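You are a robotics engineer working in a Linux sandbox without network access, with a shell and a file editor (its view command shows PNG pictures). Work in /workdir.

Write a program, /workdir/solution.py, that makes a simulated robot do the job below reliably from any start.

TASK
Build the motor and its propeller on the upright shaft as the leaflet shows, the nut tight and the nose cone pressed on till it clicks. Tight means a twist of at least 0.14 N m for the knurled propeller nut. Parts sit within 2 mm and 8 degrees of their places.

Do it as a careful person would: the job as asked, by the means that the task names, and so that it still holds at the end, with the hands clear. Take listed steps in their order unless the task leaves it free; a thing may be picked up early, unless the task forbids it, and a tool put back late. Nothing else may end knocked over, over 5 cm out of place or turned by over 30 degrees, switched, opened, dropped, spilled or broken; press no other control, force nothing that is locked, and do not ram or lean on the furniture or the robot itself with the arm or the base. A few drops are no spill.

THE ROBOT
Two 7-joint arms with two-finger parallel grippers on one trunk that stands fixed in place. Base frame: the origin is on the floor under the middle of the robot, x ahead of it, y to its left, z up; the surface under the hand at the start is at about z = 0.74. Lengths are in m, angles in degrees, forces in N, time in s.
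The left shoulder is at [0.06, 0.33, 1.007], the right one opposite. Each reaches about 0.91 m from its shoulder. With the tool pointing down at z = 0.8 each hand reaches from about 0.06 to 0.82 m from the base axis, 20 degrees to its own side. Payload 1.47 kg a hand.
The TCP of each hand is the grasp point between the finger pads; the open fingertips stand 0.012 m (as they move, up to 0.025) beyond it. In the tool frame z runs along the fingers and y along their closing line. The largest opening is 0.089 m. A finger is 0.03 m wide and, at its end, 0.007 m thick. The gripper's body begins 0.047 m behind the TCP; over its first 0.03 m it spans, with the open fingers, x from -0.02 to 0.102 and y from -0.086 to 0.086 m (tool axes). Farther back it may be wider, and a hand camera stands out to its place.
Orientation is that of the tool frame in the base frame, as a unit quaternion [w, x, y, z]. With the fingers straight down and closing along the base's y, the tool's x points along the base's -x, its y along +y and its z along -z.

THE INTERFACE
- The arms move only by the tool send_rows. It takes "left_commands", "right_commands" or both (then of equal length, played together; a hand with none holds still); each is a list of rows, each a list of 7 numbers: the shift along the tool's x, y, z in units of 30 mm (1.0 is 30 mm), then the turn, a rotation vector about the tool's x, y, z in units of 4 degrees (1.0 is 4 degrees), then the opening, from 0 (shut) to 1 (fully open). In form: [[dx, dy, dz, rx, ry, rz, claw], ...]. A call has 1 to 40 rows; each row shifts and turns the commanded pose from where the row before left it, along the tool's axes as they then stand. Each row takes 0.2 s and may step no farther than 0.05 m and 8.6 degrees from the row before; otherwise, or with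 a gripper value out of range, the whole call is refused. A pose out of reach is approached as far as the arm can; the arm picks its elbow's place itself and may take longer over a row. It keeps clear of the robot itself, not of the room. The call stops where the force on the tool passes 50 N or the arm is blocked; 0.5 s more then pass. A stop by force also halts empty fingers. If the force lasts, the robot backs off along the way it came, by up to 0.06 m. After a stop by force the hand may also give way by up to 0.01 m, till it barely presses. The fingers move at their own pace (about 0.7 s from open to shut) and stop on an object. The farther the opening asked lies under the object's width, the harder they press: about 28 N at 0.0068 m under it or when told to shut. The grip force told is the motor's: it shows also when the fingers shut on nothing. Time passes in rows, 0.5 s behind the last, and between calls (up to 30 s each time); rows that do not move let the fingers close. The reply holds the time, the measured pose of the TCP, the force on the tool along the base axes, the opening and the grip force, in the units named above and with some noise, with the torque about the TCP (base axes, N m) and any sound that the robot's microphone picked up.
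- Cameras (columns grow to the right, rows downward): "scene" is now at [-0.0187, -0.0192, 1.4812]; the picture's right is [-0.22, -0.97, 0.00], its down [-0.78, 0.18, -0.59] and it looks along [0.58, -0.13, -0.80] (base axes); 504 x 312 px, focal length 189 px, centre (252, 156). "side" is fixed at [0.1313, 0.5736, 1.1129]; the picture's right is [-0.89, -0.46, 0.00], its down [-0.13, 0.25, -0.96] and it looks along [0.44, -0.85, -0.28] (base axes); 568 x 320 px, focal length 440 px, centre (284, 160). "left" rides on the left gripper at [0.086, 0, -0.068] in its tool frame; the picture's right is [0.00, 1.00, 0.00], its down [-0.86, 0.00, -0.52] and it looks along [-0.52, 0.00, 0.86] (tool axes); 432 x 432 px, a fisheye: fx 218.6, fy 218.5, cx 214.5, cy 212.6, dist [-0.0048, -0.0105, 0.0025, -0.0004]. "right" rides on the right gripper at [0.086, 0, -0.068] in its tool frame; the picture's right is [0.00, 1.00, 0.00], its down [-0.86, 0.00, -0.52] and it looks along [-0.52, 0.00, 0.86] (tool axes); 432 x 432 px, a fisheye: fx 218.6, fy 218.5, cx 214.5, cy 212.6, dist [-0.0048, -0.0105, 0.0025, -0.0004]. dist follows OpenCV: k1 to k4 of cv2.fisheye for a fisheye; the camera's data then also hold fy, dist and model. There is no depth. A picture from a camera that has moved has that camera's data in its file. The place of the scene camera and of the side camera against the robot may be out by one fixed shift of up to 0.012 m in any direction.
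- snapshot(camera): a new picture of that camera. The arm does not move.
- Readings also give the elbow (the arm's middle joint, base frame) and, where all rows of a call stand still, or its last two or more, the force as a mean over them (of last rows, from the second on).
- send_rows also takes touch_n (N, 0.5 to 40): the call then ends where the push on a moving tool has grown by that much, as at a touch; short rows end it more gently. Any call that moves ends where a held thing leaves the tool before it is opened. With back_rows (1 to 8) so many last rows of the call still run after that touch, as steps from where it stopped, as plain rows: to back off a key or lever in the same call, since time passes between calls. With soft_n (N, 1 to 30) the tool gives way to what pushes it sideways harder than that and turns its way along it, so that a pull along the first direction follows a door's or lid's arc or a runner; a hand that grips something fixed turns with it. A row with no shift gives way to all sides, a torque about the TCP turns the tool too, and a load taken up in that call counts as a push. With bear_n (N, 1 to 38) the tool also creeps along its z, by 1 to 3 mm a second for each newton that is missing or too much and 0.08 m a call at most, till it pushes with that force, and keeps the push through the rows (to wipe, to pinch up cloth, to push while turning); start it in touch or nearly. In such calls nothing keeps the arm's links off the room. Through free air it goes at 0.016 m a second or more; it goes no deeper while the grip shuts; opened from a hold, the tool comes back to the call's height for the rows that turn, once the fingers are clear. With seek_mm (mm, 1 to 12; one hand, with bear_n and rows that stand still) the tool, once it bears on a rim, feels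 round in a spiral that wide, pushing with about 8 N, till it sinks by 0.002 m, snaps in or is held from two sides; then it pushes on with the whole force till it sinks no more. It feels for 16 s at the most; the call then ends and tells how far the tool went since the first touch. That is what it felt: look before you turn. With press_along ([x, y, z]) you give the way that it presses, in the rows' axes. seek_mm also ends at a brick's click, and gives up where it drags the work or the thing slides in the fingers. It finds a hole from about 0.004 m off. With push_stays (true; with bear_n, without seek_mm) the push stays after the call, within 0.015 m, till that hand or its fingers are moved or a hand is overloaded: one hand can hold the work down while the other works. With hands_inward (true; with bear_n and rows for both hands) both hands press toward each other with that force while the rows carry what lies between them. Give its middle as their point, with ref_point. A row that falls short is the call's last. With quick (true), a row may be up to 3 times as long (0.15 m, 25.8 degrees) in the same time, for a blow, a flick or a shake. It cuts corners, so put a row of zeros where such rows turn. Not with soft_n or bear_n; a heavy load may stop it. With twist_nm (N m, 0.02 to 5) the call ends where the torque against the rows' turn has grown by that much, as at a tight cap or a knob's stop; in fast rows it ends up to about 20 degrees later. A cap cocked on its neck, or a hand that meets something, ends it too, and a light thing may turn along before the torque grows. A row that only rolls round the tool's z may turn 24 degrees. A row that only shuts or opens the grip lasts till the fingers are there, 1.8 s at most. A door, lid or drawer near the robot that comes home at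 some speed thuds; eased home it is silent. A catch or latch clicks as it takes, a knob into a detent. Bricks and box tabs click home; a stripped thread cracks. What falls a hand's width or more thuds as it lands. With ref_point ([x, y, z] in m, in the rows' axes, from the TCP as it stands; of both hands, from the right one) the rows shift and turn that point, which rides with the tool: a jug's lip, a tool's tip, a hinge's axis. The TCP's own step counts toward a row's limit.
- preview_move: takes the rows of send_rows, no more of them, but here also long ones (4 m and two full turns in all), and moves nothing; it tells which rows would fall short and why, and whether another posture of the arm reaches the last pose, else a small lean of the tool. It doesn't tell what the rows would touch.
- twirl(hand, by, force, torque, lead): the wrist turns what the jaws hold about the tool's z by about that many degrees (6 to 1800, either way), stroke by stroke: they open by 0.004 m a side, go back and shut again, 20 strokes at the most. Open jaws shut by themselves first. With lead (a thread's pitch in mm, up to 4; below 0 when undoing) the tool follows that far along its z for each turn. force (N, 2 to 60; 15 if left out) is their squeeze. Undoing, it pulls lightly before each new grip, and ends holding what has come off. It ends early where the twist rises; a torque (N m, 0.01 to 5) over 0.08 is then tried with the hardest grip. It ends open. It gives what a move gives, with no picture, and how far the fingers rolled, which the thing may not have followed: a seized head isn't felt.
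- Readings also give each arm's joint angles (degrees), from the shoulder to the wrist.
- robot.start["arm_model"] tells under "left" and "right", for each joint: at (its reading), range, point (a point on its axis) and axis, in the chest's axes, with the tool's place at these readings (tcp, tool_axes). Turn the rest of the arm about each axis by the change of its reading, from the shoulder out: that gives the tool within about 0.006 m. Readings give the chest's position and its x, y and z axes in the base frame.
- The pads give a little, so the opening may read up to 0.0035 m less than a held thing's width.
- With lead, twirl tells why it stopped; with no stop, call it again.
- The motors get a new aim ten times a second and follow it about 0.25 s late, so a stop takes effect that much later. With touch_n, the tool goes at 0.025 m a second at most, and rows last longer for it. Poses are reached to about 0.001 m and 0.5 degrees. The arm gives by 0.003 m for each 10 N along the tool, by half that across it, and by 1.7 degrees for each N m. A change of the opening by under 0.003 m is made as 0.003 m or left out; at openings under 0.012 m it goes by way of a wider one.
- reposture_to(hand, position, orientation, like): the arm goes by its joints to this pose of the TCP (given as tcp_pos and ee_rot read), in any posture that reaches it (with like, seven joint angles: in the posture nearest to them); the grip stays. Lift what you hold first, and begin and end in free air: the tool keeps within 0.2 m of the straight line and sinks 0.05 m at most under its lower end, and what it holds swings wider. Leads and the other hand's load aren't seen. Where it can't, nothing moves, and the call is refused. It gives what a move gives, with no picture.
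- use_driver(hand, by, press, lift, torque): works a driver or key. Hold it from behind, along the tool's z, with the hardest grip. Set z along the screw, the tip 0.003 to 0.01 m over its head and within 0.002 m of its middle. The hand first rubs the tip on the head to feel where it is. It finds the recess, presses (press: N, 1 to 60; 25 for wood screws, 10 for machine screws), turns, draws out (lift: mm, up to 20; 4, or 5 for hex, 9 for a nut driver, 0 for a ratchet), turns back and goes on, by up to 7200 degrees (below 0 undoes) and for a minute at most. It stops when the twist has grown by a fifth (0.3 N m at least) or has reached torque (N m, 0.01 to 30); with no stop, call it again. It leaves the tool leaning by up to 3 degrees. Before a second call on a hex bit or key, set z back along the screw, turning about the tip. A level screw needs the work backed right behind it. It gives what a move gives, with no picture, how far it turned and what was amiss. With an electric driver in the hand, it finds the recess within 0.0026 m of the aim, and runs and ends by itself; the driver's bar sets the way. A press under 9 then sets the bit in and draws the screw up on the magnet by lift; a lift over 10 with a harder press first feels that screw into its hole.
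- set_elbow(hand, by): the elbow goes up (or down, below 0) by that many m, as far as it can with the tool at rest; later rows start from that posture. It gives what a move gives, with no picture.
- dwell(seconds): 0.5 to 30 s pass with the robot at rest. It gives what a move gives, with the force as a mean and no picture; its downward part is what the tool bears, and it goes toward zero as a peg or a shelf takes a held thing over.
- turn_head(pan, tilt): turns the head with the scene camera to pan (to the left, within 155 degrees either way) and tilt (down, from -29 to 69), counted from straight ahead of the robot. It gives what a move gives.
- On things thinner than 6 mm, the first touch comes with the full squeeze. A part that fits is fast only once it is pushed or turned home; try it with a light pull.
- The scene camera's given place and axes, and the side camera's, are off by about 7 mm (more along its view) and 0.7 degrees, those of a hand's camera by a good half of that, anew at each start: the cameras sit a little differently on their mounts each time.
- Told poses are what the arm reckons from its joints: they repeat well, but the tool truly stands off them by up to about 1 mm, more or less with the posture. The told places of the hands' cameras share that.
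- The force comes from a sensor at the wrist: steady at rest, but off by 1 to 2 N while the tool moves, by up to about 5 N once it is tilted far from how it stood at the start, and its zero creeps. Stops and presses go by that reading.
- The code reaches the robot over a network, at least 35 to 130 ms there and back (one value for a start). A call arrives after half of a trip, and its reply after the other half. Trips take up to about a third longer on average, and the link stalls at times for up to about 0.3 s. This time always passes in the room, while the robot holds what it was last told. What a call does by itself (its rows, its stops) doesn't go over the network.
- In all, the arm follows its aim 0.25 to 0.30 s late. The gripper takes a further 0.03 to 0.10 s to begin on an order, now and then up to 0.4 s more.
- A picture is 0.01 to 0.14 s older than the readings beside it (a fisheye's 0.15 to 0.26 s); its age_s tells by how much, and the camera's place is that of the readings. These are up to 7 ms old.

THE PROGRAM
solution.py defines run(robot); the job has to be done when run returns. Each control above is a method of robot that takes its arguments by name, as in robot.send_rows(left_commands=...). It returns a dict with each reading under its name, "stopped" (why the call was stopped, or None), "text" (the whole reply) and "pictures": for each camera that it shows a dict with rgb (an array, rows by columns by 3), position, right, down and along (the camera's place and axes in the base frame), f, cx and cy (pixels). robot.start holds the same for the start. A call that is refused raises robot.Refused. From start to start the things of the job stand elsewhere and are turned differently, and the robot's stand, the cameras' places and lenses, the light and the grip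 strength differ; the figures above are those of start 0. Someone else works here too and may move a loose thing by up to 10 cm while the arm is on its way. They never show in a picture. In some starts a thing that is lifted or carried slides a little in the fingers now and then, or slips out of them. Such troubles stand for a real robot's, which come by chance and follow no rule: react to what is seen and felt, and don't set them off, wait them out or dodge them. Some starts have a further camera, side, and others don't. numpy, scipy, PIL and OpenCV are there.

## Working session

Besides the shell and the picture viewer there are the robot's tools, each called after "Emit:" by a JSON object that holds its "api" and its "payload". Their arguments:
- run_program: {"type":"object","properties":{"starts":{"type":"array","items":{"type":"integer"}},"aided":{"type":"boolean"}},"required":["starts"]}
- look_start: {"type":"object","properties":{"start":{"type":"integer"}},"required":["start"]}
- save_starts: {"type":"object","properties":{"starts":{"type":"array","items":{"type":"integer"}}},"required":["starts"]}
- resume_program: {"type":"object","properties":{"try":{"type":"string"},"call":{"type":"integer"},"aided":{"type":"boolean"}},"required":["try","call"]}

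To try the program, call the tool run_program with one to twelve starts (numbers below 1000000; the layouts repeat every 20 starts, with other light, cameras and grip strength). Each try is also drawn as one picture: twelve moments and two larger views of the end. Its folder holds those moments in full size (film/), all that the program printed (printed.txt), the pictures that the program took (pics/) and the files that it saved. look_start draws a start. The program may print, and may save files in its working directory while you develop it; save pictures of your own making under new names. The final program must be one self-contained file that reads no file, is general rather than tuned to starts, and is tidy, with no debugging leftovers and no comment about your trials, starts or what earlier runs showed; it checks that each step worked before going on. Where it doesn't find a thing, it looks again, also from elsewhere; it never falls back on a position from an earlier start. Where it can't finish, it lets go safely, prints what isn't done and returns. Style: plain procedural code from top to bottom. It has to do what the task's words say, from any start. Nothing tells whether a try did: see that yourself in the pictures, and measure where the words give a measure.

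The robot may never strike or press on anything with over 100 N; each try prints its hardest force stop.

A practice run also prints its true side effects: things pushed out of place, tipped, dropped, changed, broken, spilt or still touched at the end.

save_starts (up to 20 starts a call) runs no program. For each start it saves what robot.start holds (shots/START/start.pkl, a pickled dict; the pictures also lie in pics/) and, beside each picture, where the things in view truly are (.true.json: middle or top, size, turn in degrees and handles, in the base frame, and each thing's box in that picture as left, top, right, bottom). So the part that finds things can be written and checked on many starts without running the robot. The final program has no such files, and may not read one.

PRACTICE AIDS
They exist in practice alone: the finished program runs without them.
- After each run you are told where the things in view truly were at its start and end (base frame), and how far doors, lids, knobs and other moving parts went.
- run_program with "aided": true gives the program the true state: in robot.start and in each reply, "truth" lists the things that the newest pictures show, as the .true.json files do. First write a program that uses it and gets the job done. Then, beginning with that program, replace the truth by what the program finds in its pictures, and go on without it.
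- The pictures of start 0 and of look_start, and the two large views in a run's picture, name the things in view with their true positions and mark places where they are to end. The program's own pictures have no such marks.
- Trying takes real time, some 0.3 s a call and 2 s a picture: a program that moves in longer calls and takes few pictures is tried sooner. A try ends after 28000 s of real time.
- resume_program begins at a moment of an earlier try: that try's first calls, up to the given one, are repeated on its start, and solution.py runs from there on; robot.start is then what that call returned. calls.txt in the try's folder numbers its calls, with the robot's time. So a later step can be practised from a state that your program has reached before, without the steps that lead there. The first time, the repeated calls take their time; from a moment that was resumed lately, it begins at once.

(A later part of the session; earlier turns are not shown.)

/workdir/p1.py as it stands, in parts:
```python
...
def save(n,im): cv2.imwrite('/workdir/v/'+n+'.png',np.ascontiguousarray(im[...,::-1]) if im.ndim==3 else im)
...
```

View /workdir/runs/030_start709/film.png

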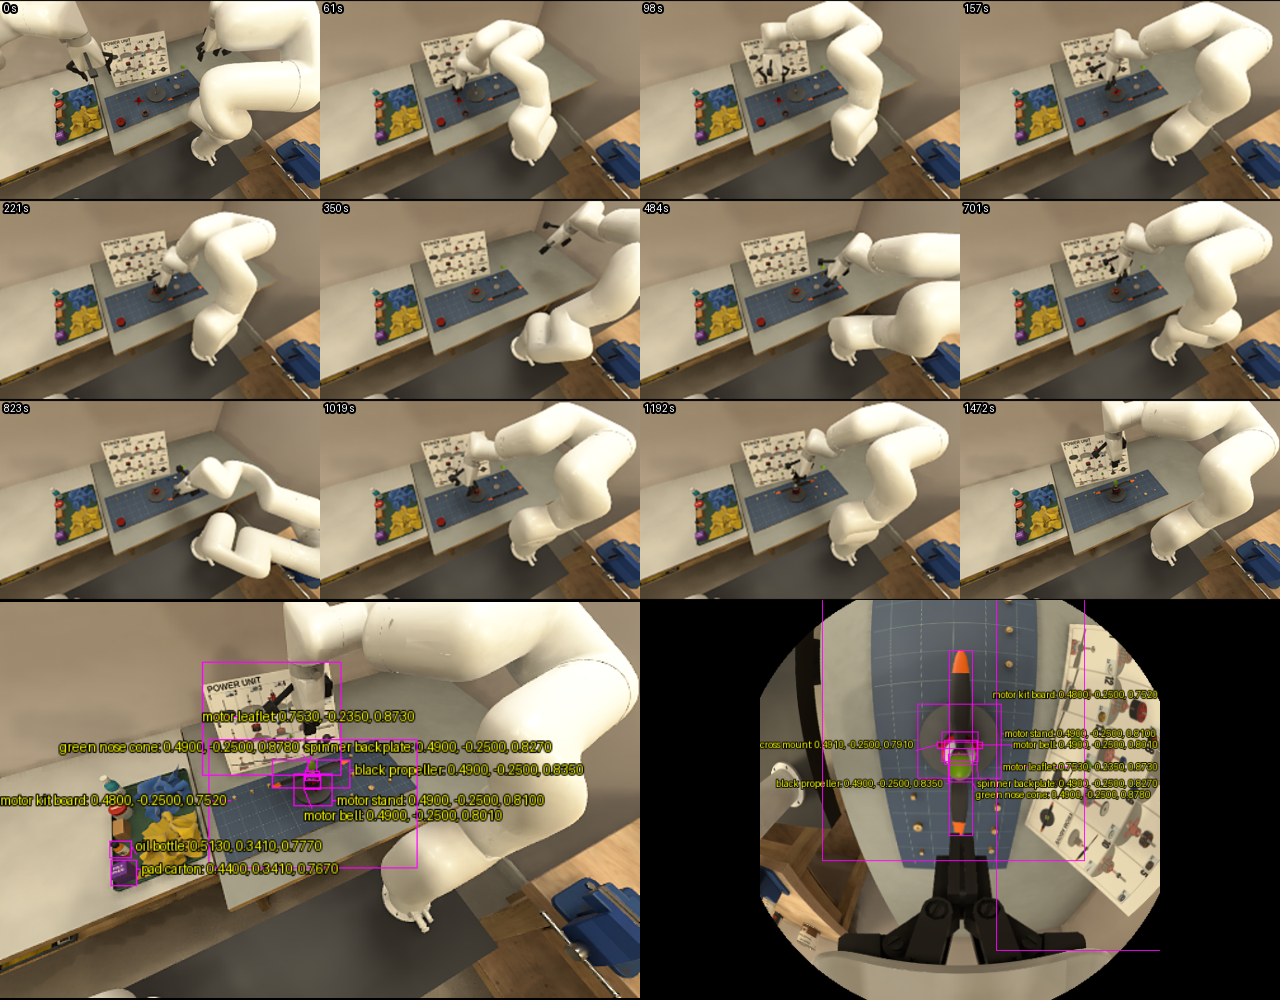

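```bash
cd /workdir && ls runs/030_start709/pics | wc -l && ls runs/030_start709/pics | head -20 && awk '{print $4}' runs/030_start709/calls.txt | sort | uniq -c && grep -n snapshot runs/030_start709/calls.txt | awk '{printf "%s:%s ", $1,$2}' | sed 's/[0-9]*:\([0-9]*\):/\1@/g' | fold -w 200
```

```text
456
000_left.json
000_left.png
000_right.json
000_right.png
000_scene.json
000_scene.png
000_side.json
000_side.png
004_right.json
004_right.png
006_right.json
006_right.png
010_right.json
010_right.png
014_right.json
014_right.png
020_right.json
020_right.png
024_right.json
024_right.png
     18 preview_move
     10 reposture_to
    643 send_rows
      6 set_elbow
    224 snapshot
      3 twirl
3@9.5 5@12.4 8@15.3 12@19.5 16@27.9 19@32.6 21@36.3 23@38.2 26@41.0 31@58.2 37@68.9 50@89.9 52@92.0 54@93.9 58@99.7 61@104.1 63@106.0 65@108.1 67@110.0 69@112.8 71@115.0 73@116.9 77@121.3 83@133.3 94@
152.1 96@154.0 98@155.9 102@160.2 109@172.1 111@174.2 113@176.3 115@178.9 117@181.2 119@183.7 121@185.8 123@195.4 125@197.3 127@199.3 131@203.5 137@214.7 148@233.4 150@235.6 152@238.1 154@240.4 156@24
3.0 158@245.1 161@253.6 165@257.7 169@261.8 173@267.8 177@273.5 181@279.4 185@284.4 189@290.1 193@294.1 197@297.9 201@301.9 205@307.6 209@318.3 213@322.5 217@328.3 221@334.5 225@339.0 229@343.7 233@35
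1.0 235@353.0 237@355.6 239@358.7 241@361.6 243@363.7 246@371.6 250@376.0 254@381.1 258@388.3 262@392.5 266@396.5 269@401.5 273@407.7 275@409.9 277@412.4 279@414.8 281@417.3 283@419.4 286@429.2 290@43
4.9 294@440.6 298@447.9 302@451.9 306@456.2 310@463.0 314@468.8 318@472.7 322@476.7 326@480.9 330@486.6 334@496.4 338@500.6 342@504.5 346@511.8 350@516.1 354@520.3 360@530.1 363@533.6 368@543.2 372@54
7.5 376@551.7 379@558.1 381@560.0 383@562.6 385@564.9 387@567.4 389@569.5 392@579.5 396@583.6 400@587.8 405@598.4 409@602.5 413@606.7 418@613.6 422@617.8 426@621.8 430@625.6 434@629.5 438@634.1 442@64
1.4 446@645.7 450@650.0 454@656.5 458@660.9 462@666.0 465@672.5 467@674.4 469@676.9 471@679.8 473@681.9 475@684.1 478@692.8 484@700.9 488@707.8 490@709.9 492@712.5 494@714.8 496@717.4 498@719.5 501@72
8.4 505@732.7 509@739.2 513@745.6 520@756.1 524@761.8 526@763.9 528@766.5 530@768.8 532@771.3 534@773.4 537@781.4 544@791.9 548@797.8 550@799.7 552@802.3 554@804.6 556@807.1 558@809.2 561@818.0 568@82
8.5 572@834.2 574@836.3 576@838.8 578@841.2 580@843.7 582@845.8 585@856.0 589@860.9 593@867.1 597@873.2 601@877.7 605@882.0 609@889.5 613@895.2 617@899.1 621@902.9 625@906.9 629@912.6 633@921.1 637@92
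5.3 641@929.8 645@936.1 649@941.6 653@945.9 658@951.5 664@962.9 679@986.1 685@997.7 698@1017.5 700@1019.5 702@1021.4 706@1025.9 712@1039.0 725@1059.2 731@1070.0 746@1091.4 752@1102.1 765@1120.3 771@11
31.8 784@1150.6 790@1161.5 803@1179.8 809@1191.6 834@1369.6 836@1371.7 838@1373.7 846@1383.0 859@1409.5 863@1416.4 865@1418.5 867@1421.2 869@1423.5 871@1426.0 873@1428.2 875@1430.6 877@1433.2 879@1434
.8 883@1439.3 890@1454.9 
```

```bash
cd /workdir && cat src/e_task.py
```

```text
# ---------------------------------------------------------------- getting to know the table

def survey(job):
    """Finds the board, calibrates the camera on it, and notes where the shaft, the leaflet and the parts are."""
    for x, y in ((440, 50), (440, 200), (360, -80)):
        untwist(job, at_height(job.shoulder + [x, y, 0], TABLE_Z + 260))
        overview = take_picture(job)
        if find_board(job, overview):
            break
    else:
        raise Trouble("the kit's board was not found")
    job.grey = np.median(sample(overview, overview.rgb, (job.shaft + ring(45, DISC_Z, 90))[None])[0], axis=0)
    balance(overview, job.grey)

    views = [overview]
    low = PEG_Z + 80
    for x, y, z, yaw, tilt in ((-40, -360, TRAVEL_Z, 70, WORK_TILT), (30, -260, low, 70, WORK_TILT),
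                               (30, -190, low, 90, 0), (30, -190, low, -90, 0), (0, -190, TRAVEL_Z, 0, 0),
                               (-130, 130, TRAVEL_Z, 90, WORK_TILT), (30, 150, TRAVEL_Z, 70, WORK_TILT),
                               (0, 0, TIP_Z + 35, WORK_YAW, WORK_TILT)):
        travel(job, from_board(job, x, y, z), job.board_yaw + yaw, tilt)
        views.append(take_picture(job))
    if not calibrate(job, views):
        raise Trouble("the camera could not be calibrated on the board")
    job.shaft = (job.shaft + centre_stand(job, views[-1])) / 2
    job.leaflet = find_leaflet(job, views[:2] + views[-2:])

    for part in job.parts:
        if part.peg:
            part.at, part.rot = from_board(job, *part.peg, PEG_Z), turn(z=job.board_yaw + 90)
            if not confirm(views, part):
                part.at = None
    spot_others(job, views, None)


def spot_others(job, views, but):
    """Brings the places of the parts that are still to be built in up to date."""
    for part in sorted(job.parts, key=lambda p: -p.width):
        if part is not but and not part.done and (part.at is None or not confirm(views, part)):
            spot_part(job, views, part)


def times_looked(job, point):
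    """How often the present part has been looked for here in vain."""
    return sum(np.linalg.norm(point - earlier) < 40 for earlier in job.looked_at)


def look_round(job, part, point):
    """Looks at a place from three sides, for a small part from close by, and tells whether the part is about."""
    spread, z = (0.6, None) if reach_of(part) < 15 else (1, TRAVEL_Z)
    for _ in range(2):
        yaw = heading(point - job.shoulder) + 60 - 55 * (times_looked(job, point) % 3)
        views = [look_down(job, point + spread * turn(z=yaw) @ [x, y, 0], z, yaw)
                 for x, y in ((20, 110), (-130, 10), (0, -90))]
        spot_part(job, views, part, point)
        if part.at is None or np.linalg.norm(part.at - point) < 50:
            break
        point = part.at
    if part.at is None:
        job.looked_at.append(point)
    return part.at is not None


def search(job, part):
    """Finds a part: where it was last seen, else on the board, close round the stand, or on the table."""
    if part.at is not None and look_round(job, part, part.at):
        return
    for places, z in ((((-130, 210), (60, 170), (-150, -20), (90, -60), (-130, -270), (80, -320)), TRAVEL_Z),
                      (((70, -110), (120, 0), (70, 110), (-70, 110), (-120, 0), (-70, -110)), None),
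                      (((0, -420), (-220, -350), (-220, -100), (0, 20), (-200, 180), (0, 260)), TRAVEL_Z + 80)):
        views = [look_down(job, from_board(job, x, y, 0), z) for x, y in places]
        spot_others(job, views, part)
        guesses = [(share - 0.2 * times_looked(job, at), at) for share, at, _ in likely_poses(job, views, part)]
        if any(look_round(job, part, at) for _, at in sorted(guesses, key=lambda guess: -guess[0])[:2]):
            return
    raise Trouble(f"the {part.name} was not found")


def check_stand(job):
    """Looks whether the stand has been pushed along the board, or the propeller turned on it."""
    job.claw = WIDEST
    travel(job, job.shaft + UP * TRAVEL_Z, job.board_yaw + WORK_YAW, WORK_TILT)
    view = take_picture(job, of_shaft=True)
    middle = centre_stand(job, view)
    if np.linalg.norm(middle - job.shaft) > 1.2:
        job.shaft = middle
    for propeller in filter(is_roof, job.parts):
        windows = [cut_window(view, propeller, propeller.at)]
        propeller.rot = max((turn(z=yaw) for yaw in range(180)), key=partial(match, windows, propeller, propeller.at))


# ---------------------------------------------------------------- handling a part

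def holding(job):
    return job.grasp is not None and job.opening > job.grasp.width - 5


def last_look(job, part):
    """Makes sure from close by that the part is still there, unless the hand hides or shades it."""
    view, planned = take_picture(job), part.at
    sight = unit(view.eye - planned)
    only_shaded = any(np.linalg.norm(planned - at) < 3 for at in job.missed_at)  # missed here, then found here again
    if only_shaded or not sees(view, middle_of(part)):
        return
    if not confirm([view], part) or np.linalg.norm(np.cross(part.at - planned, sight)) > 6:
        job.missed_at.append(planned)
        raise Trouble(f"the {part.name} is no longer where it was")
    if sight[2] < 0.75:
        part.at = planned
    elif tilt_of(part.rot) < 5:
        part.at = centre_upright(view, part, part.at)


def pick(job, part, grasp):
    """Grips a part and lifts it off; one that lies under something is reached and drawn out from the side."""
    job.claw = WIDEST
    above = part_points(part, part.at, part.rot)[:, 2].max() + 42
    travel(job, at_height(grasp_tcp(part, grasp) + grasp.aside, max(above, TRAVEL_Z)), grasp.yaw, grasp.tilt)
    job.claw = grasp.opening
    go(job, at_height(job.aim, above), settle=True)
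    last_look(job, part)

    goal = grasp_tcp(part, grasp)
    way_in = [at_height(goal + grasp.aside, job.aim[2] - 6), goal + grasp.aside + 3 * UP, goal + 3 * UP,
              goal - UP * grasp.grounded]
    follow(job, [(at, job.yaw, job.tilt) for at in way_in], step=4, touch_n=5)
    reached = np.linalg.norm(job.tcp - goal) < 3.5
    if reached:
        grip(job, 0)
        if abs(job.opening - grasp.width + 1) < (2.2 if tilt_of(part.rot) < 5 else 6):
            grasp.held = (part.at - job.tcp) @ job.rot * [1, 0, 1]
            job.grasp = grasp
        else:
            grip(job, grasp.opening)
    lifted = job.aim + 4 * UP
    way_out = [lifted, at_height(goal + grasp.aside, lifted[2])] if grasp.aside.any() else [lifted + 11 * UP]
    follow(job, [(at, job.yaw, job.tilt) for at in way_out], step=5)
    if job.grasp is None:
        job.failed_yaws.append(grasp.yaw)
    if not holding(job):
        raise Trouble(f"the {part.name} was not {'gripped properly' if reached else 'reached'}")


def set_down(job, part, tcp, yaw, tilt):
    carry(job, part, tcp + 20 * UP, yaw, tilt)
    go(job, tcp - 6 * UP, step=3, touch_n=4)
    part.at = job.tcp + job.rot @ job.grasp.held
    grip(job, job.grasp.width + 10)
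    job.grasp = None
    rise(job)


def rise(job):
    go(job, at_height(job.aim, max(job.aim[2], TRAVEL_Z)), step=30)


def check_hold(job, part):
    """Notes from a picture how the part sits between the fingers by now."""
    view, grasp = take_picture(job, of_shaft=True), job.grasp
    foot = centre_upright(view, part, job.tcp + job.rot @ grasp.held)
    grasp.held = (foot - job.tcp) @ job.rot
    if part.kind == "propeller":
        rot = fit([cut_window(view, part, foot)], part, foot, job.rot @ grasp.held_rot, 2 * np.eye(6)[5:], 30)[2]
        grasp.held_rot = job.rot.T @ rot


def foot_height(job):
    return job.tcp[2] + job.rot[2] @ job.grasp.held


def thread(job, part):
    """Brings the held part over the shaft and slides it down as far as the fingers can take it."""
    grasp = job.grasp
    yaw = threading_yaw(job, part, grasp)
    rot = tool_axes(yaw, grasp.tilt)
    over_tip = job.shaft + UP * (TIP_Z + 7) - rot @ grasp.held
    try:
        carry(job, part, over_tip, yaw, grasp.tilt)
    except Trouble:
        may_be_on_shaft = not holding(job) and np.linalg.norm((job.tcp - over_tip)[:2]) < 25
        if not may_be_on_shaft:
            raise

    lowest = part.seat - 3
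    if grasp.tilt < WORK_TILT:
        lowest = max(lowest, TIP_Z - PALM_ROOM + rot[2] @ grasp.held)
    caught = max(TIP_Z - part.height - 4, part.seat + 3)
    near_seat = min(caught, lowest + 17)
    for attempt in range(9):
        if not holding(job) or foot_height(job) < (near_seat if attempt < 4 else caught):
            break
        if foot_height(job) > caught or part.kind == "stator":
            check_hold(job, part)
        yaw = threading_yaw(job, part, grasp)
        to_foot = turn(z=yaw - job.yaw) @ job.rot @ grasp.held
        over = at_height(job.shaft - to_foot, job.tcp[2] + (-2 if attempt == 0 else 3))
        below = at_height(over, lowest - to_foot[2])
        follow(job, [(over, yaw, grasp.tilt)], step=2)
        follow(job, [(below, yaw, grasp.tilt)], step=4, touch_n=5)
        if holding(job) and attempt % 2 and foot_height(job) > near_seat:
            note(job, job.robot.send_rows(right_commands=[[0] * 7] * 5, bear_n=6, seek_mm=3,
                                          press_along=(-job.rot[2]).tolist()))
            adopt_pose(job, yaw)
    else:
        raise Trouble(f"the {part.name} did not go onto the shaft")
    part.at, part.rot = job.shaft + UP * foot_height(job), turn(z=heading(job.rot @ grasp.held_rot[:, 0]))
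    grip(job, part.width + 12)
    job.grasp = None


def feel_top(job, part, start, side=0, force=5):
    """Pushes a part down the shaft with the corners of the fingertips; returns how high over its seat it stands."""
    opening, tilt = max(9, part.width - 12), 35
    corner = tool_axes(job.yaw, tilt) @ [-15, 0, fingertip(opening)] + side * turn(z=job.yaw)[:, 0]
    seated = job.shaft + UP * (part.seat + part.height) - corner
    follow(job, [(seated + UP * start, job.yaw, tilt)], step=20)
    if job.claw != opening:
        grip(job, opening)
    go(job, seated - 7 * UP, step=2, touch_n=force)
    return job.tcp[2] - seated[2] if job.stopped else -np.inf


def leave_shaft(job, part):
    go(job, job.aim + 8 * UP)
    grip(job, part.width + 12)
    rise(job)


def seat(job, part):
    """Makes sure by touch that the part just let go sits on its seat."""
    over = feel_top(job, part, max(part.at[2] - part.seat, 0) + 9)
    for side, force in ((3, 6), (-3, 6), (0, 10), (3, 10), (-3, 10)):
        if over < 1.1:
            break
        if side == 0:
            leave_shaft(job, part)
            check_stand(job)
        over = feel_top(job, part, over + 4, side, force)
    leave_shaft(job, part)
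    if over < -min(3.5, 0.7 * part.height):
        raise Trouble(f"the {part.name} is not on the shaft")
    part.at = job.shaft + UP * part.seat
    return over < 2


def blade_yaw(job):
    """How the mounted propeller stands on the board: 90 is along it, as in the leaflet, and 0 across it."""
    return 45 + wrap(heading(next(filter(is_roof, job.parts)).rot[:, 0]) - job.board_yaw - 45, 180)


def swing_propeller(job, yaw):
    """Leads a blade of the mounted but still loose propeller round the shaft."""
    propeller = next(filter(is_roof, job.parts))
    yaws = job.board_yaw + np.linspace(blade_yaw(job), yaw, 19)
    arc = [(middle_of(propeller) + turn(z=yaw) @ [-70, 0, fingertip(BLADE_ROOM) - 8], yaw, 0) for yaw in yaws]
    job.claw = BLADE_ROOM + 30
    travel(job, arc[0][0] + 25 * UP, yaws[0], 0)
    if not follow(job, arc[:1], step=5, touch_n=5):
        raise Trouble("the fingers did not get round the propeller's blade")
    grip(job, BLADE_ROOM)
    follow(job, arc, touch_n=6)
    propeller.rot = turn(z=job.yaw)
    grip(job, BLADE_ROOM + 15)
    rise(job)


def tighten(job, nut):
    """Runs the nut down its thread till the twist has risen, and checks that it has come down on the washer."""
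    nut.seat -= NUT_TRAVEL
    yaw = job.board_yaw + WORK_YAW
    for _ in range(3):
        job.claw = nut.width + 15
        travel(job, job.shaft + UP * (TIP_Z + 30), yaw, 0)
        go(job, nut.at + UP * (2 + fingertip(nut.width)), step=5, touch_n=5)
        for _ in range(5):
            note(job, job.robot.twirl(hand="right", by=1500, force=20, torque=NUT_TORQUE, lead=NUT_PITCH))
            if job.stopped:
                break
        tight = "torque asked" in str(job.stopped)
        adopt_pose(job, yaw)
        untwist_over_shaft(job)
        nut.at = job.shaft + UP * (nut.seat + NUT_TRAVEL)
        if seat(job, nut) and tight:
            return True
    return False


def press_cone(job, cone):
    """Presses on the cone's tip with the shut fingers till it clicks."""
    rise(job)
    job.claw = 0
    touching = job.shaft + UP * (cone.seat + cone.height + fingertip(0))
    travel(job, touching + 15 * UP, job.yaw, 0)
    go(job, touching - 8 * UP, step=2, touch_n=4)
    if not job.stopped:
        raise Trouble("the nose cone is not on the shaft")
    on_tip, clicked = job.tcp, False
    for _ in range(20):
        push = at_height(on_tip - job.tcp, -1.5)
        note(job, job.robot.send_rows(right_commands=[step_row(0, job.rot, push, job.rot, 0)]))
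        job.aim = job.aim + push
        clicked = "snap" in job.heard or "click" in job.heard
        if clicked or job.force[2] > 36:
            break
    follow(job, [(on_tip, job.yaw, 0), (on_tip + 100 * UP, job.yaw, 0)])
    return clicked


def let_go(job, part):
    """Frees the hand after a mishap: what it still holds is set down on a free spot."""
    if holding(job):
        for tcp, yaw in plan_laydown(job, part, job.grasp, job.grasp.tilt)[:60:5]:
            if can_follow(job, route(job, tcp, yaw, job.grasp.tilt)):
                set_down(job, part, tcp, yaw, job.grasp.tilt)
                return
    if job.grasp is not None:
        part.at, job.looked_at = None, []
    job.grasp = None
    if job.claw == 0:
        grip(job, max(job.opening, part.width) + 8)
    rise(job)


def bring_within_reach(job, part):
    """Does one step toward having a part upright and free."""
    across = 45 + wrap(heading(to_board(job, part.at)) + 45, 180)
    if plan := plan_turnover(job, part):
        grasp, tcp, yaw = plan
        pick(job, part, grasp)
        set_down(job, part, tcp, yaw, grasp.end_tilt)
    elif part.kind in ("washer", "nut") and abs(wrap(across - blade_yaw(job), 180)) > 10:
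        swing_propeller(job, across)
    elif stroke := plan_nudge(job, part):
        (start, yaw, tilt), (end, _, _) = stroke
        job.failed_yaws.append(heading(end - start))
        job.claw = 0
        travel(job, start + 50 * UP, yaw, tilt)
        if go(job, start, step=5, touch_n=4):
            go(job, end, step=4, touch_n=7)
        rise(job)
    else:
        raise Trouble(f"the hand can't get at the {part.name}")


def drive_home(job, part):
    """Brings a part that is on the shaft into its place, and tells whether that worked."""
    if part.kind == "cone":
        return press_cone(job, part)
    if not seat(job, part):
        return False
    if part.kind in ("washer", "nut") and abs(blade_yaw(job) - 90) > 4:
        swing_propeller(job, 90)
    return part.kind != "nut" or tighten(job, part)


def build_in(job, part):
    """Fetches a part and fixes it on the shaft, trying again after a mishap."""
    on_peg = part.peg and part.at is not None and np.linalg.norm(part.at - from_board(job, *part.peg, PEG_Z)) < 4
    job.failed_yaws, job.looked_at, job.missed_at = [], [], []
    problem = None
    for _ in range(10):
        try:
            if problem:
                let_go(job, part)
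                check_stand(job)
                problem = None
            if abs(job.joints[2]) > 35 or abs(job.joints[4]) > 90:
                untwist_over_shaft(job)
            if not on_peg:
                search(job, part)
            on_peg = False
            grasp = plan_pick(job, part) if tilt_of(part.rot) < 5 else None
            if grasp is None:
                bring_within_reach(job, part)
                continue
            pick(job, part, grasp)
            thread(job, part)
            part.done = drive_home(job, part)
            problem = Trouble(f"the {part.name} is on the shaft, but would not go home")
            break
        except (Trouble, job.robot.Refused) as trouble:
            problem = trouble
    if not part.done:
        let_go(job, part)
        raise problem or Trouble(f"the {part.name} could not be stood upright")


def run(robot):
    start = robot.start
    shoulder = np.array(start["arm_model"]["right"]["point"][1]) @ start["chest axes"] + start["chest position"]
    job = SimpleNamespace(robot=robot, parts=list_parts(), shoulder=1000 * shoulder, mount=np.zeros(6),
                          grey=np.full(3, 100.0), leaflet=None, claw=WIDEST, grasp=None)
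    try:
        park_left_arm(job)
        survey(job)
        for part in job.parts:
            build_in(job, part)
    except (Trouble, robot.Refused) as trouble:
        print(f"Stopped: {trouble}. Not done: {', '.join(p.name for p in job.parts if not p.done)}.")
```

```bash
cd /workdir && ls runs/030_start709/pics/*right.png | sed 's/.*\///;s/_right.png//' | tr '\n' ' '; cat > /tmp/sheet.py <<'EOF'
import sys, glob
from PIL import Image, ImageDraw
run, out = sys.argv[1], sys.argv[2]
nums = [int(a) for a in sys.argv[3:]]
W=4
ims=[]
for n in nums:
    im=Image.open(f"runs/{run}/pics/{n:03d}_right.png").convert("RGB")
    ImageDraw.Draw(im).text((4,4),str(n),fill=(255,255,0))
    ims.append(im)
H=(len(ims)+W-1)//W
sh=Image.new("RGB",(432*W,432*H))
for i,im in enumerate(ims): sh.paste(im,(432*(i%W),432*(i//W)))
sh.save(out)
EOF
```

```text
000 004 006 010 014 020 024 026 029 032 038 046 062 065 067 072 076 078 080 083 085 087 090 094 102 115 117 119 124 132 134 137 139 141 143 146 148 151 153 157 164 177 179 181 183 185 187 191 195 199 204 208 212 217 221 225 230 234 238 243 247 251 256 260 264 269 271 273 275 277 279 283 287 291 295 300 304 307 311 313 316 318 320 322 325 330 334 338 342 346 351 355 359 363 367 372 376 380 384 389 393 397 403 406 412 416 420 423 425 427 429 432 434 437 441 445 451 455 459 464 468 472 476 480 485 489 493 497 501 505 510 513 515 517 519 521 523 526 533 537 539 541 543 545 547 550 554 559 563 570 574 576 578 580 582 584 588 595 599 601 603 605 607 609 612 620 624 626 628 630 632 634 637 641 646 650 654 658 662 666 670 674 678 682 687 691 695 699 703 707 712 718 734 740 753 755 758 762 768 781 787 803 809 822 829 842 848 861 868 895 897 899 907 920 924 926 928 930 933 935 937 939 941 945 952 
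```

```bash
cd /workdir && python /tmp/sheet.py 030_start709 /tmp/s709a.png 157 164 177 179 181 183 185 187 191 195 199 204 && python /tmp/sheet.py 030_start709 /tmp/s709b.png 526 533 550 570 588 595 612 620 637 707 712 718
```

```text
(no output)
```

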